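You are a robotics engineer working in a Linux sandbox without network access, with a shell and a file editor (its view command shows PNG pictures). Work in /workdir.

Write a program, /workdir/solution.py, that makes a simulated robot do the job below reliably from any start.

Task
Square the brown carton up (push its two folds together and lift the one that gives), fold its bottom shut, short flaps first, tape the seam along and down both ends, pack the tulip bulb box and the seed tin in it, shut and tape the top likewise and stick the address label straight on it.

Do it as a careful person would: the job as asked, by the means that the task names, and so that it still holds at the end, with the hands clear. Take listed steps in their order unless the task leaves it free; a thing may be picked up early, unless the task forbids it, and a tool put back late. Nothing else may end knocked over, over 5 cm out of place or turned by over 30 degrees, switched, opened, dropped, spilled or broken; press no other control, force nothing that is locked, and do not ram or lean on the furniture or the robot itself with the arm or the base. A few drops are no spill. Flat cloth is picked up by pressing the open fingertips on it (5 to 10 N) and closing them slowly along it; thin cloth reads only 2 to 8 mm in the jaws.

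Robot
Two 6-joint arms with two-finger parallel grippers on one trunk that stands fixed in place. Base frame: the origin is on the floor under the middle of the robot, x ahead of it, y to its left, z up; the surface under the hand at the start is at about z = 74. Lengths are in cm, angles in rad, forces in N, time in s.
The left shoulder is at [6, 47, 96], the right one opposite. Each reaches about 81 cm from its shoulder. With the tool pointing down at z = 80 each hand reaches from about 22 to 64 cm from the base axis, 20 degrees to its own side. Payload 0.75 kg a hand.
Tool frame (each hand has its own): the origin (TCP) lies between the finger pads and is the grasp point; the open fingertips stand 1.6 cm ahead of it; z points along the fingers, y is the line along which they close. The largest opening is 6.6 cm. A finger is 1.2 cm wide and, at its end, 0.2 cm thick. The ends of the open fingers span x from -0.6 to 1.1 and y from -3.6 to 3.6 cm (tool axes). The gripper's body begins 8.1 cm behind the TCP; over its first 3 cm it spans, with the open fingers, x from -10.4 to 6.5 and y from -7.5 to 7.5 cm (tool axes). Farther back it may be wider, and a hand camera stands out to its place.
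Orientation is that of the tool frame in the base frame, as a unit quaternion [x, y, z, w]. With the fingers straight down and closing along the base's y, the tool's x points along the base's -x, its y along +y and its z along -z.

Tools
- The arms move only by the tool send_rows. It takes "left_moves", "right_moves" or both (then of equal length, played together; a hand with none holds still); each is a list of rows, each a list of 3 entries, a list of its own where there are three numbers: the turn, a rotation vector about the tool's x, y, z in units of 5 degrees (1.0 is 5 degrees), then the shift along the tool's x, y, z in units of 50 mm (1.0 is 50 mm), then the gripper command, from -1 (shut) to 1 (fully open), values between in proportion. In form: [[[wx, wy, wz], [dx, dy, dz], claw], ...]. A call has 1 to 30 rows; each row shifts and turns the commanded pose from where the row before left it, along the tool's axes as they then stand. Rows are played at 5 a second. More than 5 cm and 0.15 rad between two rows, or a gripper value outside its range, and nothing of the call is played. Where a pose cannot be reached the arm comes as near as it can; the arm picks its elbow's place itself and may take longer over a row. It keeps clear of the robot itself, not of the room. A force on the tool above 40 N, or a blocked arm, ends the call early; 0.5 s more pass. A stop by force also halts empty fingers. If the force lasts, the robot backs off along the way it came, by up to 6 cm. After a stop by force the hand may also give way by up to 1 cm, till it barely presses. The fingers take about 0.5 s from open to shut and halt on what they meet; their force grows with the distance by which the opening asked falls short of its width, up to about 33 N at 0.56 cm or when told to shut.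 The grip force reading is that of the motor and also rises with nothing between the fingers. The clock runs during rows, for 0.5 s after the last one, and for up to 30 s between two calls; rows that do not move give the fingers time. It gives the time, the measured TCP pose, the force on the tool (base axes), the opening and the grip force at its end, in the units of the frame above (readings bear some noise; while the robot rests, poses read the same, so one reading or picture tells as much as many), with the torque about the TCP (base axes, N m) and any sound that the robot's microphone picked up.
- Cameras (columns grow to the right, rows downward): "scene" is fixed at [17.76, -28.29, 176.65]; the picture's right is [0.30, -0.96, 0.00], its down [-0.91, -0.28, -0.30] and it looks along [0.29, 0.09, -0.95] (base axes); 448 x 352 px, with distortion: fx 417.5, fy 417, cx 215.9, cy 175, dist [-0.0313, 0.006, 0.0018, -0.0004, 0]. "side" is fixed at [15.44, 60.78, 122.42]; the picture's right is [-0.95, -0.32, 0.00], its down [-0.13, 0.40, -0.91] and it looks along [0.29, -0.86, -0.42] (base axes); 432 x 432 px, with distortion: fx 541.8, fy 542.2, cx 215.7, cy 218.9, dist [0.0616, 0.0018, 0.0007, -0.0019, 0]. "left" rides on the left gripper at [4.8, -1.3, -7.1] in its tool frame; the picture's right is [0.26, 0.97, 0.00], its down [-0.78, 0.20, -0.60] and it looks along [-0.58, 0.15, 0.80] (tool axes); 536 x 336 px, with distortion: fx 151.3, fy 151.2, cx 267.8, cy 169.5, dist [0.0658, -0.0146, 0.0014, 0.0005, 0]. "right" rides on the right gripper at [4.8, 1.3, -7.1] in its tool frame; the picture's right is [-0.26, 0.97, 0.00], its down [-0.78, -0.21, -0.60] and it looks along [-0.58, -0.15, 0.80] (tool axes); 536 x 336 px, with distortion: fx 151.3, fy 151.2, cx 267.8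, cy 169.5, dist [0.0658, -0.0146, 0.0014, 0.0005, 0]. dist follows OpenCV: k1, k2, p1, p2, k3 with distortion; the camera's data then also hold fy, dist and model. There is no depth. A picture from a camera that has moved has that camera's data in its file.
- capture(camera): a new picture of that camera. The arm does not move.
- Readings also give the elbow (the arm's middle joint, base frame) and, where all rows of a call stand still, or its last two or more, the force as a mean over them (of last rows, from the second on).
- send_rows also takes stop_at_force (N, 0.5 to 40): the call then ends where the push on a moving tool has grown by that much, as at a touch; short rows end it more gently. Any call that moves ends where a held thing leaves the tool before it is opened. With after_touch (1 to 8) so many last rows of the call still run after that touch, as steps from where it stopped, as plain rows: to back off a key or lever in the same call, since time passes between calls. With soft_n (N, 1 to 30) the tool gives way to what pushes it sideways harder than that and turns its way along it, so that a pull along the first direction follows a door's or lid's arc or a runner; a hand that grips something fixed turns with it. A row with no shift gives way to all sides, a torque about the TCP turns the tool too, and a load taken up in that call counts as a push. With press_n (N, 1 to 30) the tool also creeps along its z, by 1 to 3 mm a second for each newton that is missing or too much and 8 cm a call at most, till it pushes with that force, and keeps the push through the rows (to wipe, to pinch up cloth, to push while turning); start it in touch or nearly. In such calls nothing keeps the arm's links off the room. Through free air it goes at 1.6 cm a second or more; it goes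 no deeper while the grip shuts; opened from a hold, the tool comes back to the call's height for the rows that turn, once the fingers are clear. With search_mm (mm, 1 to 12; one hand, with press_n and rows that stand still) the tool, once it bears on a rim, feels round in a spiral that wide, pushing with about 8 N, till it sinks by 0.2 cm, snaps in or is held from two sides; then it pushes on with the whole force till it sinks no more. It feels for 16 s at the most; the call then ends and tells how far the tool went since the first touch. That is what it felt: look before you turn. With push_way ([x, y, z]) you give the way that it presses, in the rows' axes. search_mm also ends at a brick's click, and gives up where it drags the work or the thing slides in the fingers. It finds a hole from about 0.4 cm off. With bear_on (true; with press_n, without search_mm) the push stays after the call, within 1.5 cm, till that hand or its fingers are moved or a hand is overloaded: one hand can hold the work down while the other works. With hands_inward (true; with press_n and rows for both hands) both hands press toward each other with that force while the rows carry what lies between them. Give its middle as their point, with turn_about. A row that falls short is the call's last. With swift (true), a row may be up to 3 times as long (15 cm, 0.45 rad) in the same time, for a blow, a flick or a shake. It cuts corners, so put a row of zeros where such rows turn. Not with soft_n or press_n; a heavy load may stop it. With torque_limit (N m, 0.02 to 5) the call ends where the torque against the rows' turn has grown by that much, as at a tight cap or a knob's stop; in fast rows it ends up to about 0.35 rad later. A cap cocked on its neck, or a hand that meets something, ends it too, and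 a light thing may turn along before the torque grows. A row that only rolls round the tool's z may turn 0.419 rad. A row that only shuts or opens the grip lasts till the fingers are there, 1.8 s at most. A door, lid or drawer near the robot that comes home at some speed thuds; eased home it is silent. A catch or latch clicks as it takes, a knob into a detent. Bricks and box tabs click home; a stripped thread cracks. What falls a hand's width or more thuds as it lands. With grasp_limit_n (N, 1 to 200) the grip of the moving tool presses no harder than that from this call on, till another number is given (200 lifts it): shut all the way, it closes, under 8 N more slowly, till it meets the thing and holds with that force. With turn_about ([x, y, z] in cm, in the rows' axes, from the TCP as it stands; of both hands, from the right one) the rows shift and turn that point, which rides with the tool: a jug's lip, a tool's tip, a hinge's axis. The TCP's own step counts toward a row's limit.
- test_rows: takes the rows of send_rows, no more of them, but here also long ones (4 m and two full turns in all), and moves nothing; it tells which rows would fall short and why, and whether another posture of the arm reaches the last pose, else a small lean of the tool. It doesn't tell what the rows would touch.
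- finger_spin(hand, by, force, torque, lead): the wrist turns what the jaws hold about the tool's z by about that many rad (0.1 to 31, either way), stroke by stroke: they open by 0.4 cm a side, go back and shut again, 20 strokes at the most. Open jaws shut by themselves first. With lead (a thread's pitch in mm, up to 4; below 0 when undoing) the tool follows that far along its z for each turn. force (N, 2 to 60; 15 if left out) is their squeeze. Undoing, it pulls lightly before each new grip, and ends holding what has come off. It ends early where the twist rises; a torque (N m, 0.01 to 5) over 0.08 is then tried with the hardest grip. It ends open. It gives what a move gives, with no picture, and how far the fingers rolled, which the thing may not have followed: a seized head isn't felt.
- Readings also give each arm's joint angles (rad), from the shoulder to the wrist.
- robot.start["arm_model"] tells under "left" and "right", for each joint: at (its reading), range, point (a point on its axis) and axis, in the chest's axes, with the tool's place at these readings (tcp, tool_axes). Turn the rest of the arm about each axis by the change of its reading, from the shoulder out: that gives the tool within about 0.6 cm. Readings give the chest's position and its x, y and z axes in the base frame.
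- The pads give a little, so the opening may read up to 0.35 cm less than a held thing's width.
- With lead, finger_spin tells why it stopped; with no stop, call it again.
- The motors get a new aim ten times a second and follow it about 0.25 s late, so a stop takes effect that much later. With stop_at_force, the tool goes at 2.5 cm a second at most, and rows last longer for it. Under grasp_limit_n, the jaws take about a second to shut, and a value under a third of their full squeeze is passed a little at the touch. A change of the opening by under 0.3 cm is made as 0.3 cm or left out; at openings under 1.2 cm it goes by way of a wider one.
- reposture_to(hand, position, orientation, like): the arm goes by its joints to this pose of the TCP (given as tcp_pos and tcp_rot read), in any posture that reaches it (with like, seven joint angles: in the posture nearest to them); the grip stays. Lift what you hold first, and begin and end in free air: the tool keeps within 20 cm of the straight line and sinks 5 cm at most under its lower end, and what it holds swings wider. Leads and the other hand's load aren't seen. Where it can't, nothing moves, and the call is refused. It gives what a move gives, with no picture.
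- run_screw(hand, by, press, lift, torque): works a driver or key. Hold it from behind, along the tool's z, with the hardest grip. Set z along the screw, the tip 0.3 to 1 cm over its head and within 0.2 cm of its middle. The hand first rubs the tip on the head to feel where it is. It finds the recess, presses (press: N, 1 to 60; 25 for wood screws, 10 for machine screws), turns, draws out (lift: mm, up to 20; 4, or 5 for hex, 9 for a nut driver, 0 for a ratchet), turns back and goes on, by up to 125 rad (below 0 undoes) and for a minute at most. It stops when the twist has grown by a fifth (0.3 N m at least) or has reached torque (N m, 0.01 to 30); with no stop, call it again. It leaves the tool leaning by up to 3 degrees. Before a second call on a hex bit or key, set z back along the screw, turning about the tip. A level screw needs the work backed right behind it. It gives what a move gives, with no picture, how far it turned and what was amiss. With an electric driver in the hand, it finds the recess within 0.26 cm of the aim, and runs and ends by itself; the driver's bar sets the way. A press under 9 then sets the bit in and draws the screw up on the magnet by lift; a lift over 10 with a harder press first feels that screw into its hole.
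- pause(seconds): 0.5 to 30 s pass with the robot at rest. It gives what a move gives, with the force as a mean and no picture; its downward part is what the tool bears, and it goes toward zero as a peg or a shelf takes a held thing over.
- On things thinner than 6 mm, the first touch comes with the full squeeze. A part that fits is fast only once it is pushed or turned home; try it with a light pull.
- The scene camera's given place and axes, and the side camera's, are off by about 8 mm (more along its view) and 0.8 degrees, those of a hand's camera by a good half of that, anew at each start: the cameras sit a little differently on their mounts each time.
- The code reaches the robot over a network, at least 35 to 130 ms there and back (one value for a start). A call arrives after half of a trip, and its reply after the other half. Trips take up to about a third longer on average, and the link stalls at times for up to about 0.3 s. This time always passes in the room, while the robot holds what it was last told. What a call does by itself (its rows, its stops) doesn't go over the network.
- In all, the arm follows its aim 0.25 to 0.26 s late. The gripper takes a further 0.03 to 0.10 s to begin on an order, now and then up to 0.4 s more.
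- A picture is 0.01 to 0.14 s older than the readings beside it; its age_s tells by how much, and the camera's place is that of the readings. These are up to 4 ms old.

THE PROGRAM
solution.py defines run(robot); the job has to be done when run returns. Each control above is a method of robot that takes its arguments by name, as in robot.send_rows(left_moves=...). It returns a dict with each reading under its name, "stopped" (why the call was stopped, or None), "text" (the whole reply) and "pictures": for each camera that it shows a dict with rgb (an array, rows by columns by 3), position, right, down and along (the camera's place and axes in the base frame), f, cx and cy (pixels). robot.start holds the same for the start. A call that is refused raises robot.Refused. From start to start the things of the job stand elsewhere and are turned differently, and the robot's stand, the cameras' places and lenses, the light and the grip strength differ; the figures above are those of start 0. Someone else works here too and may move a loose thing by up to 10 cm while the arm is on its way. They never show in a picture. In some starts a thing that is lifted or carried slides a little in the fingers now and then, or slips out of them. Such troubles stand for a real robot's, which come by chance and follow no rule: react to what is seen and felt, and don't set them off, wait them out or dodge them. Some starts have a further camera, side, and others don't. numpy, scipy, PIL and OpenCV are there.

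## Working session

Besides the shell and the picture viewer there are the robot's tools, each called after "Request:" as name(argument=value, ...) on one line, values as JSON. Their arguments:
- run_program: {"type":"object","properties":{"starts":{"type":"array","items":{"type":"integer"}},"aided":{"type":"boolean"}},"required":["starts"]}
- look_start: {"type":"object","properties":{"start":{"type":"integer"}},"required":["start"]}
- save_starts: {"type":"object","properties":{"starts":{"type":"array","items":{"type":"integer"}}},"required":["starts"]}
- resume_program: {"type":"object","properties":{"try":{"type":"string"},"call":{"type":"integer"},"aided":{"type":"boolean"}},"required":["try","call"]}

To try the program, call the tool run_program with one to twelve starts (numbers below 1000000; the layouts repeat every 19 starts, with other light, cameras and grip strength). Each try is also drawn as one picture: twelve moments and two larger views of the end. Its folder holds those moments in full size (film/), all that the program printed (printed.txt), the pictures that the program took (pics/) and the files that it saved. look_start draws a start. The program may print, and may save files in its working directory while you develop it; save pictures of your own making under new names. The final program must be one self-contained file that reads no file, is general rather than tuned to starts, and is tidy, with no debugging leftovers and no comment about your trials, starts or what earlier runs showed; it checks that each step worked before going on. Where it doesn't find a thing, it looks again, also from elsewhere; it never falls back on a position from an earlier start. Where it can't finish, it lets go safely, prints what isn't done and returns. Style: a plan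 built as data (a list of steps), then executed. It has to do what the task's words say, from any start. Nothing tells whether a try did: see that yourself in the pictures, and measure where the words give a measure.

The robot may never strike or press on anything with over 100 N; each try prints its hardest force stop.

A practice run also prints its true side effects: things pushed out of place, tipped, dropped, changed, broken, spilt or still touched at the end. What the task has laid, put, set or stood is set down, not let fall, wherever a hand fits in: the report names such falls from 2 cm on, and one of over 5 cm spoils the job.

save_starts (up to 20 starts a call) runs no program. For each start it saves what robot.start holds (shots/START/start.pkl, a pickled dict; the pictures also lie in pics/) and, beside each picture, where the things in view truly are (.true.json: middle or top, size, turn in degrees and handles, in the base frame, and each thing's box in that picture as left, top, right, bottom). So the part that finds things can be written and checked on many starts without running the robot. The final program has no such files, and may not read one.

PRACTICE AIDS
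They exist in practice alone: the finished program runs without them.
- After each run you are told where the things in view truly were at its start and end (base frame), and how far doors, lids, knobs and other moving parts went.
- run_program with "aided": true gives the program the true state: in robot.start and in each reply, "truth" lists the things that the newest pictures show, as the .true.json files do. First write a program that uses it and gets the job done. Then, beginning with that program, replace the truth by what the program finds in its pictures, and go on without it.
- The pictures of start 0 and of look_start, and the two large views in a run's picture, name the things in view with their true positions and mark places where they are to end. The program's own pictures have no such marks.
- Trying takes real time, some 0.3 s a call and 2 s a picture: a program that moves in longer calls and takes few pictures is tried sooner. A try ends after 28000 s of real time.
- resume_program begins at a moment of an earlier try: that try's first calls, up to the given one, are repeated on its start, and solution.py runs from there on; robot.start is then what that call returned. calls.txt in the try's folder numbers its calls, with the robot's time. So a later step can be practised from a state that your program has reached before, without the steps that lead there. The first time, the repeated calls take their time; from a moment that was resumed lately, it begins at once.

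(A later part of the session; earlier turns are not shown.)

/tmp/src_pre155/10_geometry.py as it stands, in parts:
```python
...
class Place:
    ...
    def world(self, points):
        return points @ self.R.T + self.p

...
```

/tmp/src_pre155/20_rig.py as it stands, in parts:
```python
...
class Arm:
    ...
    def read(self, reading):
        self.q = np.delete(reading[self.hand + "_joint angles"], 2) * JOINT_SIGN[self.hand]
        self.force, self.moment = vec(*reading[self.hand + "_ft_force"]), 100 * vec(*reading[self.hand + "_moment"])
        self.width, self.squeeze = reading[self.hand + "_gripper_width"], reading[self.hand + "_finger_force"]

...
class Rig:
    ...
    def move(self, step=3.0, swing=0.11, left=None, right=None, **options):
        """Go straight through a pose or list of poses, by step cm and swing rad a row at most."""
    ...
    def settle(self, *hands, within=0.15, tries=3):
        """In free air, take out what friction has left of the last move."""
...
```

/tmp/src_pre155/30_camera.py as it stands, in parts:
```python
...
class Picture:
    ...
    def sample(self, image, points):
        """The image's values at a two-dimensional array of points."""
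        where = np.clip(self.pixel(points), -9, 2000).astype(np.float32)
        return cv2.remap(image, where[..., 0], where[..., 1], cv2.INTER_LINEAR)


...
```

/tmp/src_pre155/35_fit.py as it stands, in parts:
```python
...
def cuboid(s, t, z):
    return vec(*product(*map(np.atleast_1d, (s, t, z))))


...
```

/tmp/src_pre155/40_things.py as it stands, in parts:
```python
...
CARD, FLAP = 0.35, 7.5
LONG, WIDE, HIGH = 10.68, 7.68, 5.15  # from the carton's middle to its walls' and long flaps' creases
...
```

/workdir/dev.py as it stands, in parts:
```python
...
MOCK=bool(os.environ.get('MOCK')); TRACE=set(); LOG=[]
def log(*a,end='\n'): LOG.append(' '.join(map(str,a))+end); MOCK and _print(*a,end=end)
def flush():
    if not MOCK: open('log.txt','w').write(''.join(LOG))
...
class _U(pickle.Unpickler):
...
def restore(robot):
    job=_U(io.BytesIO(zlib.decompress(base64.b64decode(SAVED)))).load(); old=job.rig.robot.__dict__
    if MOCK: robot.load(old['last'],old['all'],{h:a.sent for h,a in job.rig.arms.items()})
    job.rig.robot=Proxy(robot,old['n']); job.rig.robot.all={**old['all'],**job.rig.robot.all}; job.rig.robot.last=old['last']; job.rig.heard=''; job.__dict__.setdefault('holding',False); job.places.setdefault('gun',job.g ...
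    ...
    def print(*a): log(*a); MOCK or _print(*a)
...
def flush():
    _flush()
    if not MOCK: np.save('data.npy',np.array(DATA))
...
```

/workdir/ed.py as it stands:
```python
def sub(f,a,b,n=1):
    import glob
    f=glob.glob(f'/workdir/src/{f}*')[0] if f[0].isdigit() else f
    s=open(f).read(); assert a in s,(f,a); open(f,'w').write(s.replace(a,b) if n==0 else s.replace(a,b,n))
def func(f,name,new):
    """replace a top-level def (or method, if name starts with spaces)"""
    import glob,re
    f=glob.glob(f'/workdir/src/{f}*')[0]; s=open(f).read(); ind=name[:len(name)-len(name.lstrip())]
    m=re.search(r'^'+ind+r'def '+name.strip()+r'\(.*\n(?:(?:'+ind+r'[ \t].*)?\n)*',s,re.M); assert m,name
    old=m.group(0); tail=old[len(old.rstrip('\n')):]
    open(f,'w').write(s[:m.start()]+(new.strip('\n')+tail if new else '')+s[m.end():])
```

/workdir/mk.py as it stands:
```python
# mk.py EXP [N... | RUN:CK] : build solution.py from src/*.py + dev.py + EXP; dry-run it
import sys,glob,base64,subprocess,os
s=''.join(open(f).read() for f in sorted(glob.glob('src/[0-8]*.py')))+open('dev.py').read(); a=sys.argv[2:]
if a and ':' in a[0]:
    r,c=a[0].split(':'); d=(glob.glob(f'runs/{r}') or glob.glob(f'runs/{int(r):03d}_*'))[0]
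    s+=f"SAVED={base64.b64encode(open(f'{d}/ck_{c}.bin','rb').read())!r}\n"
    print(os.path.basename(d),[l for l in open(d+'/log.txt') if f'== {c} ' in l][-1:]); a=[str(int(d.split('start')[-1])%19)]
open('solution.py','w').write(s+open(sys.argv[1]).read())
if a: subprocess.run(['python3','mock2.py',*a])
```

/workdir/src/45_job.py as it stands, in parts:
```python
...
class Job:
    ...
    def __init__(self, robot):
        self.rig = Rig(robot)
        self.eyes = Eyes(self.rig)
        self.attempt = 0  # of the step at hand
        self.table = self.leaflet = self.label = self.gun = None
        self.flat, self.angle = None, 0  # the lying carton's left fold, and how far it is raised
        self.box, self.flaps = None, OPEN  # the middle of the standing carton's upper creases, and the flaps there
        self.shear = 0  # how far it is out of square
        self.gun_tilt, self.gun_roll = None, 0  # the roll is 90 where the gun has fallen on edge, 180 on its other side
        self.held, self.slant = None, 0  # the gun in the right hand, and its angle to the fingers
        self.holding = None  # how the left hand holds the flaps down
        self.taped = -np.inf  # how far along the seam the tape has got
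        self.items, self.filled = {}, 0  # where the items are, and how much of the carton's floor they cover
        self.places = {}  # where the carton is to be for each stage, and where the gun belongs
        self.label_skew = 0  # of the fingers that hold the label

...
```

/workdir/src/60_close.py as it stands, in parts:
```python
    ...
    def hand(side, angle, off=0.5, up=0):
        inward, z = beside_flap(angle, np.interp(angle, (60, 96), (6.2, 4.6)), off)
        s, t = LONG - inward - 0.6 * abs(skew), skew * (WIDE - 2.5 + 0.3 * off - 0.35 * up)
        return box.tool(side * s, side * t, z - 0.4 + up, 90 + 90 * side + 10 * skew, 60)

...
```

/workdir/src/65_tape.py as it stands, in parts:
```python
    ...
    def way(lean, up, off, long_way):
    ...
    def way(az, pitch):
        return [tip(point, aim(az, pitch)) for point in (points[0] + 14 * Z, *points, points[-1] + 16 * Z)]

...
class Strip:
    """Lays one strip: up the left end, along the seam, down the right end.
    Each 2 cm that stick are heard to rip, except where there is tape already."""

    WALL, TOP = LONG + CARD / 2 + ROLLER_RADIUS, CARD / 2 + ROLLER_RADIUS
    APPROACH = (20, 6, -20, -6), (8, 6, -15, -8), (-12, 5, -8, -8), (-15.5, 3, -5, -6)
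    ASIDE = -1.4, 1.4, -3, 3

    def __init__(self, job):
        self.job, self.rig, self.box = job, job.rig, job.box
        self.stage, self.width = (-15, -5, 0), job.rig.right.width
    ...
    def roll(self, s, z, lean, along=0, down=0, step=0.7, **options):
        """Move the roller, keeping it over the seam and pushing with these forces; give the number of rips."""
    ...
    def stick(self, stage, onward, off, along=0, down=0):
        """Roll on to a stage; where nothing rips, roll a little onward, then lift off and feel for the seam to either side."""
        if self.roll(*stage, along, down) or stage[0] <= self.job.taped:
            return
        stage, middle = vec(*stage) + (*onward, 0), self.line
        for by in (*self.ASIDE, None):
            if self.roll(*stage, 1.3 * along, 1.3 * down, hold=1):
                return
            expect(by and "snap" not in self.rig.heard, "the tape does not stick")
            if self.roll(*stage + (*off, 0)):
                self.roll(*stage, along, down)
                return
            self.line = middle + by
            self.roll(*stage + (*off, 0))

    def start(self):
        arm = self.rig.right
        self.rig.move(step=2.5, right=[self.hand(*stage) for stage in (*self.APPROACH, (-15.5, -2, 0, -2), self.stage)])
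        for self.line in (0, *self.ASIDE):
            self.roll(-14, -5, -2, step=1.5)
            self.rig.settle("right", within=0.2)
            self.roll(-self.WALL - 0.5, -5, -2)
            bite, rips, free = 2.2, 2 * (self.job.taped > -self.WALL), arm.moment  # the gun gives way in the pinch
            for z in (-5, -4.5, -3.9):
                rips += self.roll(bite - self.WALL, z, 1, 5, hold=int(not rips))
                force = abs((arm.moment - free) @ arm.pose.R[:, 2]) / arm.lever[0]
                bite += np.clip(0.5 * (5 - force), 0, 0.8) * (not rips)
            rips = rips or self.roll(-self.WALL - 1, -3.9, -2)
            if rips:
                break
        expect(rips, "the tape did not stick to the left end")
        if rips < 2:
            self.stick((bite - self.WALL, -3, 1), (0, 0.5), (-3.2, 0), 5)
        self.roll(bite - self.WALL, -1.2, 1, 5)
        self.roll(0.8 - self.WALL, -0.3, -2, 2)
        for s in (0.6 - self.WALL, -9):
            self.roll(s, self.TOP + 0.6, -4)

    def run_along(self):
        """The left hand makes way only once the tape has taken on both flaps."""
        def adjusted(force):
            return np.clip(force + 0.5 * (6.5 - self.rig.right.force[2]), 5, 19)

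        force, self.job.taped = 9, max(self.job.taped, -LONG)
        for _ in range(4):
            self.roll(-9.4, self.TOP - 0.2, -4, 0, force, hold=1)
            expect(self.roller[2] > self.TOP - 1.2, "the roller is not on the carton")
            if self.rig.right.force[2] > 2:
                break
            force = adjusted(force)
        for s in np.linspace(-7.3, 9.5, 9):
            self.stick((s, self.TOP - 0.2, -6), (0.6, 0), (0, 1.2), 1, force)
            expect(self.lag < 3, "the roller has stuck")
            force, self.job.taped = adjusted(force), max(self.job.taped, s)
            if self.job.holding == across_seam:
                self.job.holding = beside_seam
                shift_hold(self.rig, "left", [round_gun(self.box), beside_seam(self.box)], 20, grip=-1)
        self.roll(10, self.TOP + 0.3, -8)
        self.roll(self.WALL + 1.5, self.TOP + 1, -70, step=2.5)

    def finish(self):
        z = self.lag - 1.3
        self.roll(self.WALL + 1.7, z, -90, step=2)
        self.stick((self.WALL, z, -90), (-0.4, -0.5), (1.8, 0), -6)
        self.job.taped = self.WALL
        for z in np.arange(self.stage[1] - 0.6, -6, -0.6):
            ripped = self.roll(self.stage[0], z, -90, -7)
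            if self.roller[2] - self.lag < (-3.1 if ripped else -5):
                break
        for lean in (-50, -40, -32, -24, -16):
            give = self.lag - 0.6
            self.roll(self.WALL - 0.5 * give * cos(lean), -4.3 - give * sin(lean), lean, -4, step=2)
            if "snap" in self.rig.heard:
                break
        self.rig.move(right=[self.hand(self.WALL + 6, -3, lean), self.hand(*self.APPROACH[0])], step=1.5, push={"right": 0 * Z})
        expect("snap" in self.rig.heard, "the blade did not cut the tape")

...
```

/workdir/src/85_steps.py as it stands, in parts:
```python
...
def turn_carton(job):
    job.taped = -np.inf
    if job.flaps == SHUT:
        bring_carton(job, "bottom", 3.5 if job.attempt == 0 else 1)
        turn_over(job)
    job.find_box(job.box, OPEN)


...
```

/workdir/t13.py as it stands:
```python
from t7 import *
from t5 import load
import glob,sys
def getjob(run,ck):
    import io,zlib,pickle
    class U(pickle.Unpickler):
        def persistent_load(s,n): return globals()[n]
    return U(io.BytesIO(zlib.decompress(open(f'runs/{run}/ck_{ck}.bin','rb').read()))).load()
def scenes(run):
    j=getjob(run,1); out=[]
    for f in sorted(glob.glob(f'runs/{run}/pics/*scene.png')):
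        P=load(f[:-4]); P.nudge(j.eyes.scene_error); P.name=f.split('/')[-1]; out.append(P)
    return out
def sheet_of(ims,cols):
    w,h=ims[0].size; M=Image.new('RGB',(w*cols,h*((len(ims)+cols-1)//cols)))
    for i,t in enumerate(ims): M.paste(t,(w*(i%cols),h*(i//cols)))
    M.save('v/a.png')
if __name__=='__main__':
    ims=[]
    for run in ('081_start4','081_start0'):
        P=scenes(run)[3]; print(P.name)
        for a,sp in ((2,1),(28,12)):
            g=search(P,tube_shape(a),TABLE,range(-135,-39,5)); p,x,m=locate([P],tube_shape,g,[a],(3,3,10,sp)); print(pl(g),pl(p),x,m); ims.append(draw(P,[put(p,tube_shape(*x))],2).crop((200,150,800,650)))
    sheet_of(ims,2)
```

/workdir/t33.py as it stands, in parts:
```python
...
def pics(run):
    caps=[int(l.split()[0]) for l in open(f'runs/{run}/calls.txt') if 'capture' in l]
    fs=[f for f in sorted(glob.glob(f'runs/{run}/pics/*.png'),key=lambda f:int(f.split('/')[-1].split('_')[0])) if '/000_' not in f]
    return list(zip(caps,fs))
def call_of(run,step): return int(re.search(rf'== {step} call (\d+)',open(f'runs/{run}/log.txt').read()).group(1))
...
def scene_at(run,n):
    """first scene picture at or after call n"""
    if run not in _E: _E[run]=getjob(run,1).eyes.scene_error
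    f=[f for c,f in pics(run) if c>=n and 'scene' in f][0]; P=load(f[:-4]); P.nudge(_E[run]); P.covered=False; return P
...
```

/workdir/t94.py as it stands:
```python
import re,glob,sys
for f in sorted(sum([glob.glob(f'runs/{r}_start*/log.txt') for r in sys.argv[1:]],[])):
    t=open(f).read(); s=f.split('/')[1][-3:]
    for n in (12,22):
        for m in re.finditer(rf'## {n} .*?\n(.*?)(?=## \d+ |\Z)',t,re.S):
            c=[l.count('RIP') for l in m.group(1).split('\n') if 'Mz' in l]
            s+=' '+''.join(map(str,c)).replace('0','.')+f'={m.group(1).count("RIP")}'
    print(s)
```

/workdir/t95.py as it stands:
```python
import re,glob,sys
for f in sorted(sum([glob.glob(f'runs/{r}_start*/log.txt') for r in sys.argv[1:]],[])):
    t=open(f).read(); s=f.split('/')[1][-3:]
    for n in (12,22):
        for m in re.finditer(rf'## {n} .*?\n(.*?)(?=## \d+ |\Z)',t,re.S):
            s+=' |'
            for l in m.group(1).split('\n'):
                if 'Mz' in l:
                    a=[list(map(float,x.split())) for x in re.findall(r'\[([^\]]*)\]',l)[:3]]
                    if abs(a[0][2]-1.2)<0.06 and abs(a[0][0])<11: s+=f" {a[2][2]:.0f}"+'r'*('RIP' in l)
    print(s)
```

```bash
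cd /workdir && sed -i 's/for n in (12,22)/for n in (12,23)/' t94.py t95.py && python3 t94.py 156; python3 t95.py 156; grep -c SNAP runs/156_start374/log.txt; grep "Trouble\|az " runs/156_start374/log.txt | cut -c1-170; grep -n "SNAP\|^##" runs/156_start374/log.txt | cut -c1-100
```

```text
374 ..1.11....1.111111111...1.1..1..=16 ..1.11....1.111111111...1.1..1...=16 ..21.1....1111111111...11..1...=17 ..21.1...1111111111...11..1...=17
374 | -2 0r 5 7r 6r 6r 5r 6r 7r 6r 6r 6r | -1 1r 4 7r 8r 6r 6r 6r 6r 5r 6r 5r | 1 2r 4r 6r 5r 6r 6r 5r 6r 6r 6r | 3r 5r 5r 6r 4r 6r 6r 6r 7r 6r
8
   az [0.23 0.22 0.22 0.22 0.22 0.22 0.22 0.22 0.21 0.21 0.22 0.22 0.21 0.22 0.22 0.21 0.21 0.21 0.21 0.21]
1:## 23 tape the top
33:SNAP    [12.1  0.4 -4.3] [11.3  0.2 -3.7] [ 3.  1. -6.] 2.17  Mz 28
35:## 23 tape the top
68:SNAP    [12.1  0.3 -4.3] [11.4  0.4 -3.5] [ 3.  1. -6.] 2.2  Mz 37
70:## 23 tape the top
73:RIP, SNAP, RIP    [-9.9  0.1 -5. ] [-10.1  -0.1  -5. ] [-11.   3.  -4.] 2.27  Mz -54
74:SNAP, RIP    [-9.9  0.1 -4.5] [-10.1   0.2  -4.4] [-5.  0. -8.] 2.27  Mz -55
101:SNAP    [12.1  0.1 -4.3] [11.4  0.3 -3.3] [ 3.  1. -5.] 2.2  Mz 35
103:## 23 tape the top
106:RIP, SNAP, RIP    [-9.9  0.1 -5. ] [-10.2   0.   -4.9] [-12.   3.  -4.] 2.27  Mz -57
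107:SNAP, RIP    [-9.9  0.1 -4.5] [-10.1   0.1  -4.5] [-6.  1. -8.] 2.27  Mz -52
133:SNAP    [12.1  0.1 -4.3] [11.4  0.5 -3.4] [ 3.  0. -6.] 2.2  Mz 36
135:## 24 put the tape gun back again
139:## 25 make sure that the top's tape has no gap
```

```bash
cd /workdir && cat > t97.py <<'EOF'
import re,glob,sys
N=0
for f in sorted(sum([glob.glob(f'runs/{r}_start*/log.txt') for r in sys.argv[1:]],[])):
    t=open(f).read()
    for m in re.finditer(r'## (\d+) tape the (\w+).*?\n(.*?)(?=## \d+ |\Z)',t,re.S):
        L=[l for l in m.group(3).split('\n') if 'Mz' in l]; N+=1
        c=''.join(('S' if 'SNAP' in l else str(l.count('RIP'))) for l in L).replace('0','.')
        if 'S' in c[:-1] or 'Trouble' in m.group(3):
            print(f.split('/')[1],m.group(2),c,[re.findall(r'\[([^\]]*)\]',l)[0].split() for l in L[:-1] if 'SNAP' in l],re.findall(r'Trouble.*?: (.{0,40})',m.group(3)))
print(N)
EOF
python3 t97.py 122 123 136 137 141 150 151 154 | cut -c1-220
```

```text
122_start100 top ...1S....S1111111...1.1.S [['-9.6', '-0.1', '-3.9'], ['-9.4', '-0.', '1.2']] []
122_start106 top ..1.S1...11111111...11.....S.S [['-9.9', '-0.', '-3.9'], ['12.1', '-0.2', '-4.9']] []
122_start107 top ..SS.1....2111111...1...1.S [['-9.9', '0.2', '-5.'], ['-9.9', '0.1', '-4.5']] []
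122_start108 bottom ..1.11....1S11111....1.....S [['-4.3', '0.2', '1.2']] []
122_start109 bottom ..1.11....1S11111...1...1..S [['-4.3', '0.', '1.2']] []
122_start114 top ..1S.1...11111111...11..1.S [['-9.9', '0.1', '-4.5']] []
122_start98 top ..1.11.....S111111...1.1..S [['-6.5', '0.1', '1.2']] []
136_start171 bottom ..11.1....1111111...1.1..1.S [] ['stopped in row 10 (right hand): the held']
136_start179 top ..1S.1...11111111...1...1..S [['-9.9', '0.2', '-4.5']] []
136_start182 top ..1.S1...11.......111111...1.1S [['-9.9', '0.', '-3.9']] []
136_start186 top  [] ['the right hand cannot reach [ 38. -24. 1']
137_start172 top ..1.S1...11111111...1..1..S [['-9.9', '0.3', '-3.9']] []
137_start174 bottom ..1.11...11111111.. [] ['stopped in row 7 (right hand): the held ']
137_start178 top ..SS.1.1..1111111...1.1..1.S [['-9.9', '0.2', '-5.'], ['-9.9', '0.3', '-4.5']] []
141_start241 bottom ..1..11....1.S11111...1.1...1.S [['-3.7', '0.5', '1.2']] []
151_start327 top ..1S.....S1111111...1.1.S [['-9.9', '-0.', '-4.5'], ['-9.4', '0.1', '1.2']] []
151_start330 top ..SS.1...11111111...1.1.1.S [['-9.9', '0.2', '-5.'], ['-9.9', '0.2', '-4.5']] []
151_start336 top ..1S.1...11111111...1.1.S [['-9.9', '0.1', '-4.5']] []
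106
```

```bash
cd /workdir && grep -n "ROLLER\b.*=\|NOSE.*=\|GUN_BODY.*=\|^LONG\|ON_FLAPS.*=\|PINCH.*=" src/*.py | head; sed -n '/^def gun_shape/,/^def /p' src/40_things.py; for r in 122_start100 151_start327 151_start330 151_start336 151_start314; do echo $r; awk '/^## 21/,/^## 23/' runs/$r/log.txt | grep "held\|Mz" | head -13 | cut -c1-140; done
```

```text
src/40_things.py:6:LONG, WIDE, HIGH = 10.68, 7.68, 5.15  # from the carton's middle to its walls' and long flaps' creases
src/40_things.py:8:ON_FLAPS, ON_BOTTOM = TABLE + 2 * HIGH + FLAP - 0.05, TABLE + 2 * HIGH + 0.1  # heights of the upper creases
src/40_things.py:9:ROLLER, ROLLER_RADIUS = vec(23.45, -3.27, 0), 1.25  # in the gun's frame, from the handle's middle
src/40_things.py:10:NOSE, GUN_LEVEL = 24.0, TABLE + 2.9
src/40_things.py:13:GUN_BODY = np.vstack([drum(*ROLL[:2], (-2.9, 2.7), ROLL_RADIUS), cuboid((-6, 0, 6), (-1.2, 1.2), (-1.7, 1.7)),
src/40_things.py:16:PINCH = 0.6  # how far ahead of the TCP a handle pivots
src/75_label.py:5:PINCHED = 1.8 - LABEL[0] / 2  # where the label is held, from its middle
def gun_shape(pose=Pose(0 * Z, np.eye(3))):
    """The gun's handle and roll, and what else shows from above: the hub, the side plate or, on edge, the tape."""
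    plate = vec((5, -1.4, -2.8), (24.1, -3.9, -2.8), (24.2, -3, -2.8), (16, 4.3, -2.8), (5, 4.3, -2.8))
    tape = np.vstack([cuboid(s, t, (-2.4, 2.4)) for s, t in ((14, -2), (24.3, -2.2), (24.5, -3.5))])
    side = round(pose.R[2, 2])
    parts = [("red", cuboid((-6, 5.5 + side / 2), (-1.2, 1.2), (-1.7, 1.7))),
             ("card", drum(*ROLL[:2], (-2.4, 2.4), ROLL_RADIUS)),
             {1: ("red", drum(*ROLL[:2], 2.5, 3.8)), 0: ("card", tape), -1: ("pale", plate)}[side]]
    return [(shade, corners @ pose.R.T + pose.p) for shade, corners in parts]


class Block:
    """A level box that stands for a thing in the way."""

    def __init__(self, place, s, t, z):
        low, high = vec(s, t, z).T
        self.place, self.half = place.moved(*(low + high) / 2), (high - low) / 2

    def distance(self, points, level=False):
        return (np.abs(self.place.local(points)) - self.half)[..., :2 if level else 3].max(-1)


def item_block(item, place):
122_start100
   see held  [37.6  1.   0.2  0.1  1.4 -1.1] m=0.52 #588 true 38.0 [ 0.7 -0.2  0.4] roller err [0.4 0.2 0.1]
   [-14.   0.  -5.] [-13.4  -0.2  -5.7] [-8.  6. -2.] 2.17 true [-13.1   0.1  -5.7] lean -2 Mz 11
   [-12.6   0.1  -5. ] [-12.4   0.2  -5. ] [-9.  6. -4.] 2.17 true [-12.2   0.4  -5.4] lean -2 Mz 6
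   [-9.9  0.  -5. ] [-9.2  0.2 -4.9] [-11.   6.  -3.] 2.29 true [-11.8   0.6  -5.6] lean -5 Mz -60
RIP    [-9.6 -0.1 -4.5] [-9.2  0.1 -4.5] [-10.   5.  -4.] 2.29 true [-11.8   0.7  -5.2] lean -5 Mz -58
SNAP, RIP    [-9.6 -0.1 -3.9] [-9.1  0.  -3.9] [-6.  2. -6.] 2.3 true [-11.8   0.7  -4.6] lean -6 Mz -52
   [-9.6 -0.1 -1.2] [-9.1  0.2 -1.1] [-4.  1. -7.] 2.3 true [-11.8   0.8  -1.8] lean -6 Mz -50
   [-11.3  -0.2  -0.3] [-10.7   0.3   0. ] [-5.  4. -4.] 2.21 true [-11.8   1.   -0.6] lean -5 Mz -4
   [-11.5  -0.4   2. ] [-11.3  -0.5   2.1] [-2.  2. -8.] 2.17 true [-11.4   0.3   1.5] lean -5 Mz 11
   [-9.  -0.1  2. ] [-8.8 -0.2  2. ] [-8.  6. -1.] 2.17 true [-9.   0.6  1.4] lean -5 Mz 10
SNAP, RIP    [-9.4 -0.   1.2] [-9.4 -0.2  1.9] [-0.  0.  4.] 2.17 true [-9.3  0.1  1.4] lean -5 Mz 14
RIP    [-7.1  0.1  1.2] [-7.6 -0.2  1.9] [-5.  4.  7.] 2.17 true [-7.6  0.2  1.3] lean -8 Mz -8
RIP    [-4.3  0.2  1.2] [-4.8  0.1  1.9] [-5.  5.  6.] 2.17 true [-4.8  0.4  1.3] lean -8 Mz -8
151_start327
   see held  [31.1  0.2  0.1  0.3  1.6 -0.5] m=0.47 #536 true 32.6 [-0.1  0.3  0.8] roller err [ 0.2 -0.1  0.2]
   [-14.  -0.  -5.] [-13.6   0.1  -5.9] [-7.  9. -3.] 2.18  Mz 8
   [-12.6  -0.1  -5. ] [-12.8  -0.1  -5.2] [-6.  8. -3.] 2.18  Mz 4
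RIP    [-9.9 -0.  -5. ] [-9.7 -0.  -5.1] [-9.  5. -4.] 2.31  Mz -55
SNAP, RIP, SNAP, RIP    [-9.9 -0.  -4.5] [-9.7  0.  -4.4] [-5.  0. -7.] 2.31  Mz -44
   [-9.9 -0.  -3.9] [-9.7  0.  -3.9] [-5.  0. -8.] 2.29  Mz -39
   [-9.9 -0.1 -1.2] [-9.7  0.  -1.4] [-4. -0. -7.] 2.29  Mz -40
   [-11.3  -0.1  -0.3] [-10.6   0.3  -0.3] [-3.  1. -6.] 2.24  Mz 5
   [-11.5  -0.2   2. ] [-11.7  -0.3   2.1] [-1.  1. -7.] 2.18  Mz 7
   [-9.  -0.1  2. ] [-9.3 -0.3  2. ] [-5.  8. -1.] 2.18  Mz 6
SNAP, RIP    [-9.4  0.1  1.2] [-9.6 -0.2  1. ] [-5.  6.  7.] 2.18  Mz 11
RIP    [-7.1  0.1  1.2] [-7.2 -0.1  1.1] [-5.  6.  5.] 2.18  Mz -1
RIP    [-4.3  0.2  1.2] [-4.4  0.1  1.2] [-4.  5.  4.] 2.18  Mz 2
151_start330
   see held  [19.7  0.5  0.2 -0.1  1.6  0.9] m=0.32 #559 true 19.6 [-0.3  0.5 -0.5] roller err [0.  0.3 0.9]
   see held  [36.3  0.4  0.3  0.   1.4  0.9] m=0.49 #563 true 37.4 [-0.2  0.4 -0.1] roller err [-0.   0.3  0.8]
   [-14.  -0.  -5.] [-14.1  -0.2  -5.3] [-6.  7. -4.] 2.17  Mz 6
   [-12.6   0.1  -5. ] [-12.7  -0.2  -5.1] [-6.  7. -4.] 2.17  Mz 2
RIP, SNAP, RIP    [-9.9  0.2 -5. ] [-10.3  -0.1  -5. ] [-9.  4. -3.] 2.24  Mz -77
SNAP, RIP    [-9.9  0.2 -4.5] [-10.2   0.1  -4.3] [-6.  0. -7.] 2.28  Mz -72
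   [-9.9  0.1 -3.9] [-10.2   0.3  -3.5] [-6.  0. -7.] 2.28  Mz -63
RIP    [-9.9  0.  -1.2] [-10.2   0.1  -1.1] [-7.  2. -6.] 2.28  Mz -68
   [-11.3  -0.1  -0.3] [-10.6   0.4  -0.1] [-3.  1. -6.] 2.24  Mz -4
   [-11.5  -0.3   2. ] [-11.4  -0.1   2.3] [-1.  2. -8.] 2.17  Mz 11
   [-9.  -0.2  2. ] [-9.  -0.2  2.1] [-6.  7. -2.] 2.17  Mz 6
RIP    [-9.4 -0.1  1.2] [-9.4 -0.2  1.5] [-1.  2.  5.] 2.17  Mz 14
RIP    [-7.1 -0.   1.2] [-7.  -0.1  1.4] [-4.  4.  4.] 2.17  Mz 4
151_start336
   see held  [27.8  0.5  0.2  0.   1.4 -0.6] m=0.29 #628 true 29.1 [-0.   0.2 -0.1] roller err [-0.3  0.2  0.7]
   see held  [28.6  0.4  0.2  0.1  1.2 -0.3] m=0.30 #632 true 29.5 [-0.   0.2 -0.1] roller err [-0.2  0.3  0.7]
   see held  [30.5  0.4  0.3  0.1  0.6 -0.4] m=0.33 #636 true 31.9 [ 0.   0.2 -0.1] roller err [-0.4  0.3  0.7]
   [-14.  -0.  -5.] [-13.7  -0.4  -6.3] [-4.  2. -5.] 2.19  Mz 4
   [-12.6   0.2  -5. ] [-12.4   0.   -5.2] [-9.  4. -3.] 2.19  Mz 6
RIP    [-9.9  0.2 -5. ] [-9.8  0.1 -5.1] [-12.   3.  -3.] 2.32  Mz -54
SNAP, RIP    [-9.9  0.1 -4.5] [-9.7  0.1 -4.4] [-6.  0. -7.] 2.3  Mz -55
   [-9.9  0.  -3.9] [-9.7  0.3 -3.8] [-5.  1. -7.] 2.3  Mz -51
RIP    [-9.9 -0.1 -1.2] [-9.7  0.  -1.1] [-6.  1. -5.] 2.3  Mz -48
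   [-11.3  -0.1  -0.3] [-11.1   0.    0.3] [-7.  2. -1.] 2.23  Mz 4
   [-11.5  -0.1   2. ] [-11.5  -0.3   2.3] [-2.  1. -6.] 2.19  Mz 10
   [-9.  0.  2.] [-8.9 -0.2  2.1] [-8.  3. -1.] 2.19  Mz 4
RIP    [-9.4  0.2  1.2] [-9.5 -0.2  1.7] [-2.  2.  6.] 2.19  Mz 12
151_start314
   see held  [22.4  0.4  0.2  0.3  0.1 -0.3] m=0.29 #584 true 20.9 [-0.5  0.2 -0.5] roller err [0.2 0.2 1. ]
   see held  [25.4  0.4  0.2  0.3  0.3 -0.3] m=0.27 #588 true 24.4 [-0.5  0.1 -0.4] roller err [0.2 0.2 0.9]
   see held  [27.6  0.4  0.2  0.1  0.4  0.6] m=0.26 #592 true 28.1 [-0.5  0.1 -0.3] roller err [-0.1  0.4  1.2]
   [-14.   0.  -5.] [-13.7  -0.1  -5.4] [-8.  9. -3.] 2.16  Mz 7
   [-12.6   0.1  -5. ] [-12.6   0.1  -5. ] [-7.  8. -2.] 2.16  Mz 5
RIP    [-9.9  0.  -5. ] [-10.3  -0.2  -5.1] [-13.   7.  -1.] 2.28  Mz -66
RIP    [-9.9  0.1 -4.5] [-10.3   0.4  -3.7] [-2. -3. -7.] 2.28  Mz -52
   [-9.9 -0.  -3.9] [-10.3   0.4  -3.3] [-4. -1. -8.] 2.28  Mz -59
RIP    [-9.9 -0.2 -1.2] [-10.2   0.1  -0.6] [-3. -3. -6.] 2.28  Mz -51
   [-11.3  -0.3  -0.3] [-10.5   0.5   0.1] [-2.  2. -5.] 2.24  Mz 0
   [-11.5  -0.6   2. ] [-11.5  -0.5   2.2] [-3.  3. -6.] 2.16  Mz 7
   [-9.  -0.4  2. ] [-8.9 -0.4  2.1] [-6.  8. -0.] 2.16  Mz 6
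   [-9.4 -0.2  1.2] [-9.4 -0.7  1.3] [ 1. -2. -3.] 2.16  Mz 6
```

```bash
cd /workdir; cat > t98.py <<'EOF'
import re,glob,sys,numpy as np
R=[]
for f in sorted(sum([glob.glob(f'runs/{r}_start*/log.txt') for r in sys.argv[1:]],[])):
    t=open(f).read()
    for m in re.finditer(r'## (\d+) tape the (\w+).*?\n(.*?)(?=## \d+ |\Z)',t,re.S):
        L=[l for l in m.group(3).split('\n') if 'Mz' in l]
        if len(L)<12: continue
        held=re.findall(r'see held +\[ ?([\d.]+)',t[:m.start()]); held=held[-1] if held else '?'
        A=[[list(map(float,x.split())) for x in re.findall(r'\[([^\]]*)\]',l)] for l in L]
        k=[i for i,a in enumerate(A) if a[0][2]>1.5][0]
        w=[float(re.findall(r'\] (\d\.\d+)',l)[0]) for l in L]; M=[int(l.split('Mz')[1]) for l in L]
        run=''.join(L[:k+1]).split('SNAP')[-1].count('RIP')
        R.append((run,f.split('/')[1][:3]+':'+f.split('/')[1][9:],m.group(2)[0],held,''.join('S' if 'SNAP' in l else '1' if 'RIP' in l else '.' for l in L[2:k+4]),[M[i]-M[1] for i in range(2,k-1)],round(w[k-2]-w[0],2),A[k+2][3][0] if len(A[k+2])>3 else None))
print(np.bincount([r[0] for r in R]))
for r in sorted(R):
    if r[0]!=3: print(*r)
ok=[r for r in R if r[0]==3]
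print('ok Mz last',np.percentile([r[5][-1] for r in ok],[0,10,50,90,100]),'dw',np.percentile([r[6] for r in ok],[0,10,50,90,100]))
for s in 'bt': print(s,sorted(r[7] for r in R if r[2]==s and r[7]))
EOF
python3 t98.py 122 123 136 137 141 150 151 154 155 156| cut -c1-220
```

```text
[ 0  2 17 90  2]
1 122:100 t 37.6 .1S....S1 [-66, -64, -58, -56] 0.13 -9.3
1 151:327 t 31.1 1S.....S1 [-59, -48, -43, -44] 0.11 None
2 122:106 t 31.7 1.S1...11 [-62, -50, -51, -50] 0.09 -9.6
2 122:107 t 31. SS.1....1 [-64, -54, -54, -50] 0.12 -8.9
2 122:114 t 31.2 1S.1...11 [-72, -58, -56, -56] 0.13 -9.2
2 136:179 t 36.6 1S.1...11 [-79, -70, -60, -71] 0.12 None
2 136:182 t 35.2 1.S1...11 [-65, -59, -56, -55] 0.09 None
2 137:172 b 45.2 .1.....1....11 [-85, -74, -74, -70, -88, -1, -1, -80, -59] 0.1 None
2 137:172 t 43.7 1.S1...11 [-91, -79, -83, -74] 0.13 None
2 137:192 t 34.6 1..1.....1 [-61, -54, -50, -46, -50] 0.07 None
2 137:222 b 36.2 1..1.....1 [-82, -58, -58, -55, -54] 0.12 None
2 137:222 t 33.4 1..1.....1 [-65, -63, -49, -47, -48] 0.09 None
2 141:260 t 42.6 1...1....11 [-79, -64, -68, -69, -76, -51] 0.09 None
2 151:316 b 33.3 1...1....11 [-74, -69, -63, -68, -97, -79] 0.12 None
2 151:330 t 36.3 SS.1...11 [-79, -74, -65, -70] 0.11 None
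2 151:336 t 30.5 1S.1...11 [-60, -61, -57, -54] 0.11 None
2 155:374 t ? 1.1.....1 [-70, -61, -59, -49] 0.1 -9.6
2 156:374 t ? SS.1....1 [-50, -51, -48, -47] 0.1 None
2 156:374 t ? SS.1...11 [-63, -58, -59, -53] 0.1 None
4 141:258 t 32.9 .111.1..1 [-58, -66, -61, -58] 0.12 None
4 151:318 t 34.3 1.11.1..1 [-84, -69, -71, -78] 0.09 None
ok Mz last [-85.  -73.2 -65.5 -54.  -39. ] dw [0.07 0.09 0.11 0.13 0.16]
b [-9.6, -9.5, -9.4, -9.4, -9.4, -9.4, -9.3, -9.3, -9.3, -9.2, -9.1, -9.0, -8.9]
t [-9.7, -9.6, -9.6, -9.6, -9.5, -9.4, -9.4, -9.3, -9.3, -9.3, -9.2, -9.2, -8.9, -8.7]
```

```bash
cd /workdir && cat > p_.py <<'EOF'
from ed import *
sub('45','''        self.taped = -np.inf  # how far along the seam the tape has got
''','')
sub('65','''    """Lays one strip: up the left end, along the seam, down the right end.
    Each 2 cm that stick are heard to rip, except where there is tape already."""''',
'''    """Lays one strip: up the left end, along the seam, down the right end.
    Each 2 cm that stick are heard to rip; the tape snaps where it is cut, or where it has not stuck for some way."""''')
sub('65',' or stage[0] <= self.job.taped','')
sub('65','2 * (self.job.taped > -self.WALL)','0')
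sub('65','force, self.job.taped = 9, max(self.job.taped, -LONG)','force = 9')
sub('65','force, self.job.taped = adjusted(force), max(self.job.taped, s)','force = adjusted(force)')
sub('65','''        self.job.taped = self.WALL
''','')
sub('85','''    job.taped = -np.inf
''','')
EOF
python3 p_.py; cat > e8.py <<'EOF'
TRACE={'roller'}
def run(robot):
    job=restore(robot); globals()['FIRST']=23; s=Strip(job); W=s.WALL
    if MOCK: robot.job=job
    s.rig.move(step=2.5, right=[s.hand(*stage) for stage in (*s.APPROACH, (-15.5, -2, 0, -2), s.stage)])
    for name,plan in (('grow',[(2.2,-4.4,1),(2.6,-3.9,1),(3,-3.4,1),(3.4,-2.9,1),(3.8,-2.4,1),(4.2,-1.9,1),(4.6,-1.4,1)]),
                      ('lean',[(2.2,z,-4) for z in np.arange(-3.6,-1,0.4)]),
                      ('flat',[(2.2,z,1) for z in np.arange(-6.4,-1,0.4)]),
                      ('deep',[(3.4,z,1) for z in np.arange(-5.4,-1,0.4)])):
        log(name); s.roll(-14,plan[0][1],-2,step=1.5); s.rig.settle('right',within=0.2); s.roll(-W-0.5,plan[0][1],plan[0][2]-3)
        for b,z,l in plan: s.roll(b-W,z,l,5)
        s.roll(-14,z,-2); s.roll(-18,3,-2,step=2)
    flush()
EOF
python3 mk.py e8.py 154_start374:22 2>&1 | tail -12
```

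```text
13 calls 57 rows 146 0s {}
154_start374 ['== 22 call 686 t 1101\n']
```

Request:
resume_program(try="154_start374", call=686, aided=true)

```text
start 374: the program ran to its end; ended at 1180 s after 117 calls; force stops 0; side effects: order carton back top is still touched; order carton front top is still touched; order gun is still touched; picture: runs/157_start374/film.png
truly, at the start (base frame, cm): brown carton middle [30.0, -22.0, 74.2], turned -90.0 degrees; tulip bulb box middle [24.3, -0.1, 77.5], turned -107.0 degrees; brown carton inside top [25.5, -22.0, 81.8], turned -90.0 degrees; seed tin middle [35.9, 10.0, 77.7], turned -171.0 degrees; address label middle [44.0, 1.5, 81.5], turned -90.0 degrees; label feeder middle [46.6, 1.5, 77.7], turned -90.0 degrees; brown carton back top flap middle [38.9, -37.0, 75.1], turned to 0.0 degrees (shut 90.0, open 0.0); brown carton back wall middle [30.0, -37.0, 75.1], turned to 178.0 degrees (shut 90.0, open 0.0); brown carton right wall middle [30.0, -40.0, 74.4], turned to 2.0 degrees (shut 90.0, open 0.0); brown carton left wall middle [30.0, -19.0, 74.8], turned to 2.0 degrees (shut 90.0, open 0.0); brown carton back bottom flap middle [21.1, -37.0, 75.1], turned to 0.0 degrees (shut 90.0, open 0.0); brown carton left bottom flap middle [21.5, -19.0, 74.8], turned to 0.0 degrees (shut 90.0, open 0.0); brown carton right bottom flap middle [21.5, -40.0, 74.4], turned to -0.0 degrees (shut 90.0, open 0.0); brown carton left top flap middle [38.5, -19.0, 74.8], turned to 0.0 degrees (shut 90.0, open 0.0); brown carton front top flap middle [38.9, -22.0, 74.2], turned to 0.0 degrees (shut 90.0, open 0.0); red tape gun middle [33.9, -60.1, 76.9], turned 10.0 degrees
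truly, at the end (base frame, cm): brown carton middle [37.0, -12.3, 79.2], turned -79.0 degrees; address label middle [44.0, 1.5, 81.5], turned -90.0 degrees; brown carton right top flap middle [30.8, -20.5, 83.9], turned to 90.0 degrees (shut 90.0, open 0.0); brown carton front top flap middle [33.2, -13.0, 84.3], turned to 90.3 degrees (shut 90.0, open 0.0); brown carton back top flap middle [25.7, -14.6, 84.3], turned to 90.3 degrees (shut 90.0, open 0.0); brown carton right wall middle [31.5, -24.3, 79.2], turned to 89.6 degrees (shut 90.0, open 0.0); brown carton back wall middle [21.9, -15.3, 79.2], turned to 90.4 degrees (shut 90.0, open 0.0); brown carton left top flap middle [28.1, -7.0, 83.9], turned to 90.0 degrees (shut 90.0, open 0.0); red tape gun middle [23.9, 7.1, 101.0], turned -175.0 degrees; brown carton back bottom flap middle [25.7, -14.6, 74.2], turned to 90.0 degrees (shut 90.0, open 0.0); brown carton left wall middle [27.4, -3.3, 79.2], turned to 89.6 degrees (shut 90.0, open 0.0); label feeder middle [46.6, 1.5, 77.7], turned -90.0 degrees; leaflet middle [65.9, -33.5, 87.3], turned -90.0 degrees
truly, parts that move: brown carton back top flap turns from 90 (shut) to 0 (open) degrees: 0 at the start, 0 to 90.3 on the way, 90.3 at the end; brown carton back wall turns from 90 (shut) to 0 (open) degrees: 178 at the start, 90.4 to 178 on the way, 90.4 at the end; brown carton right wall turns from 90 (shut) to 0 (open) degrees: 2 at the start, 2 to 89.6 on the way, 89.6 at the end; brown carton left wall turns from 90 (shut) to 0 (open) degrees: 2 at the start, 2 to 89.6 on the way, 89.6 at the end; brown carton back bottom flap turns from 90 (shut) to 0 (open) degrees: 0 at the start, 0 to 90 on the way, 90 at the end; brown carton left bottom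 flap turns from 90 (shut) to 0 (open) degrees: 0 at the start, 0 to 0 on the way, 0 at the end; brown carton right bottom flap turns from 90 (shut) to 0 (open) degrees: -0 at the start, -0 to -0 on the way, -0 at the end; brown carton left top flap turns from 90 (shut) to 0 (open) degrees: 0 at the start, 0 to 90 on the way, 90 at the end
```

```bash
cd /workdir && cut -c1-130 runs/157_start374/log.txt | sed 's/  */ /g'
```

```text
grow
 [-14. 0. -4.4] [-13.3 -0.2 -5.1] [-9. 4. -3.] 2.17 true [-12.7 -1.4 -4.5] lean 0 Mz 6
 [-12.6 0.1 -4.4] [-12.3 0. -4.5] [-9. 4. -3.] 2.17 true [-11.8 -1. -3.9] lean -1 Mz -1
RIP [-9.9 0.1 -4.4] [-10. -0.3 -4.5] [-12. 3. -4.] 2.27 true [-11.8 -1.1 -4.2] lean -4 Mz -74
 [-9.5 0.2 -3.9] [-10. -0.2 -4.2] [-13. 2. -6.] 2.27 true [-11.9 -1.1 -3.8] lean -5 Mz -86
RIP [-9.1 0.3 -3.4] [-10. -0.3 -3.5] [-14. 2. -5.] 2.27 true [-11.9 -1. -3.2] lean -5 Mz -93
 [-8.7 0.4 -2.9] [-10. -0.5 -3.1] [-11. 2. -6.] 2.27 true [-11.8 -1.3 -2.8] lean -6 Mz -109
 [-8.3 0.7 -2.4] [-9.8 -0.4 -2.7] [-11. 0. -8.] 2.31 true [-12. -1.1 -2.4] lean -7 Mz -101
RIP [-7.9 0.9 -1.9] [-9.9 -0.5 -2.2] [-12. 0. -8.] 2.31 true [-11.6 -1.2 -1.8] lean -6 Mz -105
 [-7.5 1.1 -1.4] [-9.8 -0.3 -1.5] [-12. 0. -8.] 2.31 true [-11.6 -1.1 -1.2] lean -7 Mz -102
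 [ 709 ['the left forearm leant on something, up to 5 N'] ]
 [-14. 1.2 -1.4] [-13.7 0.8 -1.2] [ 8. -5. -7.] 2.17 true [-13.4 -1.1 -0.6] lean -1 Mz 20
 [ 711 ['the left forearm leant on something, up to 9 N'] ]
 [-17. 0.4 2.3] [-17. 0.1 2.6] [ 8. -4. -8.] 2.2 true [-15.1 -3.8 3.5] lean 3 Mz 15
lean
SNAP [-14. 0.8 -3.6] [-13.8 0.6 -3.8] [-9. 4. -1.] 2.17 true [-12.7 -3.7 -3.1] lean 1 Mz 6
 [-12.6 0.5 -3.6] [-13. 0.2 -3.5] [-8. 3. -2.] 2.17 true [-12. -3.8 -2.9] lean -6 Mz 0
 [-9.9 0.4 -3.6] [-10.3 0.3 -3.4] [-11. 4. -3.] 2.24 true [-11.9 -3.2 -3.1] lean -10 Mz -77
 [-9.9 0.2 -3.2] [-10. 0.2 -3.2] [-8. 1. -7.] 2.27 true [-11.7 -3.1 -3. ] lean -10 Mz -73
 [-9.9 0.2 -2.8] [-10. 0.4 -2.4] [-4. 1. -7.] 2.27 true [-11.9 -2.9 -2.1] lean -10 Mz -61
 [-9.9 -0. -2.4] [-10. 0.3 -2.1] [-6. 2. -6.] 2.27 true [-11.9 -2.9 -1.8] lean -10 Mz -70
 [-9.9 -0.2 -2. ] [-9.9 0.1 -1.7] [-6. 1. -7.] 2.27 true [-11.9 -2.9 -1.4] lean -10 Mz -68
 [-9.9 -0.2 -1.6] [-9.8 0.1 -1.3] [-5. 1. -7.] 2.27 true [-11.9 -3. -1. ] lean -10 Mz -68
 [-9.9 -0.3 -1.2] [-9.9 0. -0.9] [-6. 1. -7.] 2.27 true [-11.9 -3.3 -0.5] lean -10 Mz -54
 [-14. -0.3 -1.2] [-13.9 -0.3 -0.8] [ 8. -2. -7.] 2.17 true [-13.9 -3.1 -0.6] lean -2 Mz 2
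 [ 736 ['the left forearm leant on something, up to 7 N'] ]
 [-17.2 -0.5 2.5] [-17.2 -0.8 2.9] [ 7. -4. -6.] 2.17 true [-16.8 -3.8 3.3] lean -1 Mz 23
flat
 [ 738 ['the left forearm leant on something, up to 6 N'] ]
 [-14. 0.2 -6.4] [-14. 0.1 -6.5] [-9. 4. -3.] 2.17 true [-13.6 -2.9 -6.1] lean -1 Mz 4
 [-12.6 0.2 -6.4] [-12.6 0.1 -6.4] [-8. 4. -3.] 2.17 true [-12.1 -3. -6.2] lean -1 Mz 6
 [-9.9 0.1 -6.4] [-10.3 0.1 -6.4] [-10. 3. -3.] 2.24 true [-11.9 -2.8 -6.5] lean -4 Mz -67
 [-9.9 0.1 -6. ] [-10. 0. -6.] [-6. -0. -8.] 2.27 true [-11.7 -2.7 -6.1] lean -4 Mz -61
 [-9.9 0.1 -5.6] [-10.1 0.3 -5.4] [-5. -0. -8.] 2.27 true [-11.8 -2.4 -5.6] lean -4 Mz -55
 [-9.9 -0.1 -5.2] [-10. 0.3 -5. ] [-5. 1. -7.] 2.27 true [-11.7 -2.4 -5.1] lean -4 Mz -56
 [-9.9 -0.2 -4.8] [-9.9 0.3 -4.6] [-5. 1. -7.] 2.27 true [-11.7 -2.2 -4.7] lean -4 Mz -54
 [-9.9 -0.4 -4.4] [-10. 0.1 -4.1] [-6. 2. -7.] 2.27 true [-11.9 -2.5 -4.3] lean -5 Mz -67
 [-9.9 -0.4 -4. ] [-9.9 -0. -3.7] [-7. 2. -7.] 2.27 true [-11.8 -2.7 -3.8] lean -5 Mz -62
 [-9.9 -0.4 -3.6] [-10. -0.1 -3.3] [-4. 1. -7.] 2.27 true [-11.7 -2.7 -3.4] lean -4 Mz -48
 [-9.9 -0.3 -3.2] [-9.9 -0.1 -2.9] [-6. 1. -8.] 2.27 true [-11.8 -2.7 -3.1] lean -5 Mz -58
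 [-9.9 -0.3 -2.8] [-9.9 -0. -2.5] [-5. 1. -8.] 2.27 true [-11.9 -2.7 -2.6] lean -5 Mz -54
 [-9.9 -0.3 -2.4] [-9.9 0. -2.1] [-4. -0. -7.] 2.27 true [-11.9 -2.6 -2.2] lean -5 Mz -57
 [-9.9 -0.3 -2. ] [-10. 0. -1.6] [-3. -1. -7.] 2.27 true [-11.8 -2.6 -1.6] lean -4 Mz -50
 [-9.9 -0.3 -1.6] [-9.9 0. -1.4] [-4. -0. -8.] 2.27 true [-11.7 -2.6 -1.4] lean -4 Mz -54
 [-9.9 -0.3 -1.2] [-10. 0.1 -0.8] [-3. -2. -7.] 2.27 true [-11.7 -2.6 -0.8] lean -4 Mz -53
 [-14. -0.4 -1.2] [-14. -0.3 -0.7] [ 6. -4. -7.] 2.17 true [-13.9 -2.6 -0.9] lean -3 Mz 7
 [ 772 ['the left forearm leant on something, up to 5 N'] ]
 [-17.2 -0.5 2.5] [-17.2 -1. 2.7] [ 8. -5. -8.] 2.17 true [-16.8 -3.4 2.7] lean -1 Mz 26
deep
 [-14. 0.3 -5.4] [-13.9 0.2 -5.5] [-8. 5. -3.] 2.17 true [-13.4 -2.4 -5.4] lean -1 Mz 4
 [-12.6 0.2 -5.4] [-12.6 0.2 -5.4] [-8. 4. -3.] 2.17 true [-12. -2.6 -5.3] lean -1 Mz 5
 [-8.7 0.2 -5.4] [-9.8 -0.1 -5.3] [-14. 4. -4.] 2.27 true [-11.8 -2.1 -5.7] lean -6 Mz -103
 [-8.7 0.2 -5. ] [-9.8 -0.1 -4.9] [-8. 0. -8.] 2.27 true [-11.7 -2.2 -5.3] lean -6 Mz -93
RIP [-8.7 0.3 -4.6] [-9.8 0.1 -4.2] [-7. -0. -7.] 2.27 true [-11.9 -1.9 -4.6] lean -7 Mz -82
 [-8.7 0.2 -4.2] [-9.8 0.2 -3.7] [-7. 0. -8.] 2.27 true [-11.9 -2. -4.1] lean -6 Mz -78
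RIP [-8.7 0.1 -3.8] [-9.8 0.1 -3.4] [-9. 2. -7.] 2.27 true [-11.9 -2. -3.8] lean -6 Mz -82
 [-8.7 0.1 -3.4] [-9.8 0.1 -3.1] [-9. 2. -8.] 2.27 true [-11.9 -2. -3.5] lean -7 Mz -78
 [-8.7 0. -3. ] [-9.7 -0.1 -2.8] [-9. 1. -8.] 2.27 true [-12. -2.1 -3.1] lean -7 Mz -83
 [-8.7 0.1 -2.6] [-9.8 -0. -2.2] [-6. -0. -8.] 2.27 true [-11.9 -2. -2.6] lean -7 Mz -85
 [-8.7 0.1 -2.2] [-9.7 -0.1 -2. ] [-8. 1. -8.] 2.27 true [-11.9 -2. -2.3] lean -7 Mz -81
RIP [-8.7 0.1 -1.8] [-9.8 0. -1.5] [-6. 0. -7.] 2.27 true [-11.9 -2. -1.8] lean -7 Mz -84
 [-8.7 0.1 -1.4] [-9.7 -0. -1.1] [-7. 1. -8.] 2.27 true [-11.7 -2.1 -1.5] lean -6 Mz -86
 [-14. 0.1 -1.4] [-14. 0.1 -0.9] [ 8. -4. -7.] 2.17 true [-14.1 -1.7 -1.3] lean -3 Mz 6
 [ 802 ['the left forearm leant on something, up to 6 N'] ]
 [-17.2 -0.3 2.4] [-17.1 -1. 2.7] [ 9. -4. -8.] 2.17 true [-16.5 -3.4 2.5] lean -0 Mz 28
```

```bash
cd /workdir && cat > t99.py <<'EOF'
from t33 import *
def contrast(P,box):
    def band(*ts): return np.mean([P.sample(P.log,box.world(cuboid(np.linspace(-10.4,10.4,27),t,CARD/2))[None])[0] for t in ts],0)
    d=band(-1.2,-0.8,0.8,1.2)-band(-5.5,-4.5,4.5,5.5); return d[:,0]-d[:,1]
for run,st in (('122_start108',14),('122_start109',14),('141_start241',14),('122_start98',24),('151_start327',24),('122_start100',24),('122_start107',24),('137_start222',24)):
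    j=getjob(run,st); n=call_of(run,st)
    c=[c for c,f in pics(run) if c<=n and 'scene' in f][-1]; print(run,' '.join(f'{100*x:.0f}' for x in contrast(scene_at(run,c),j.box)))
EOF
python3 t99.py; ls runs/151_start327/pics | tail -22 | tr '\n' ' '; ls runs/151_start327/ runs/151_start327/film | tr '\n' ' '; ls runs/155_start374/pics | grep -c side
```

```text
122_start108 21 22 9 -0 0 0 3 21 21 21 21 21 21 21 21 21 21 21 21 21 21 21 21 20 19 20 20
122_start109 19 22 6 0 1 1 5 21 21 21 21 22 21 21 21 22 21 21 22 22 21 21 21 21 21 21 25
141_start241 15 21 8 -0 -0 1 7 20 22 21 21 21 21 21 22 21 21 21 22 22 22 22 21 22 21 22 27
122_start98 1 1 -0 0 12 21 21 22 21 21 20 20 20 21 21 20 20 21 21 20 20 20 19 19 20 20 28
151_start327 20 23 23 23 23 23 23 23 23 24 23 23 23 23 24 23 24 24 24 24 22 23 23 23 23 24 23
122_start100 19 23 22 23 23 23 23 23 22 23 23 22 22 22 22 23 23 23 23 22 22 22 23 22 23 22 24
122_start107 19 21 22 22 22 22 22 22 22 22 22 22 22 21 22 22 22 22 22 21 21 21 22 21 21 21 23
137_start222 27 24 24 24 25 25 25 24 24 24 24 24 24 24 24 24 24 25 24 24 24 24 24 24 24 25 20
616_right.json 616_right.png 621_scene.json 621_scene.png 637_scene.json 637_scene.png 638_scene.json 638_scene.png 642_scene.json 642_scene.png 643_scene.json 643_scene.png 657_scene.json 657_scene.png 659_scene.json 659_scene.png 661_scene.json 661_scene.png 674_scene.json 674_scene.png 675_scene.json 675_scene.png runs/151_start327/: calls.txt ck_1.bin ck_10.bin ck_11.bin ck_12.bin ck_13.bin ck_14.bin ck_15.bin ck_16.bin ck_17.bin ck_18.bin ck_19.bin ck_2.bin ck_20.bin ck_21.bin ck_22.bin ck_23.bin ck_24.bin ck_25.bin ck_26.bin ck_27.bin ck_3.bin ck_4.bin ck_5.bin ck_6.bin ck_7.bin ck_8.bin ck_9.bin data.npy film film.png log.txt pics printed.txt solution.py  runs/151_start327/film: 00_0s.png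 01_114s.png 02_239s.png 03_345s.png 04_475s.png 05_638s.png 06_745s.png 07_830s.png 08_919s.png 09_983s.png 10_1008s.png 11_1031s.png 0
```

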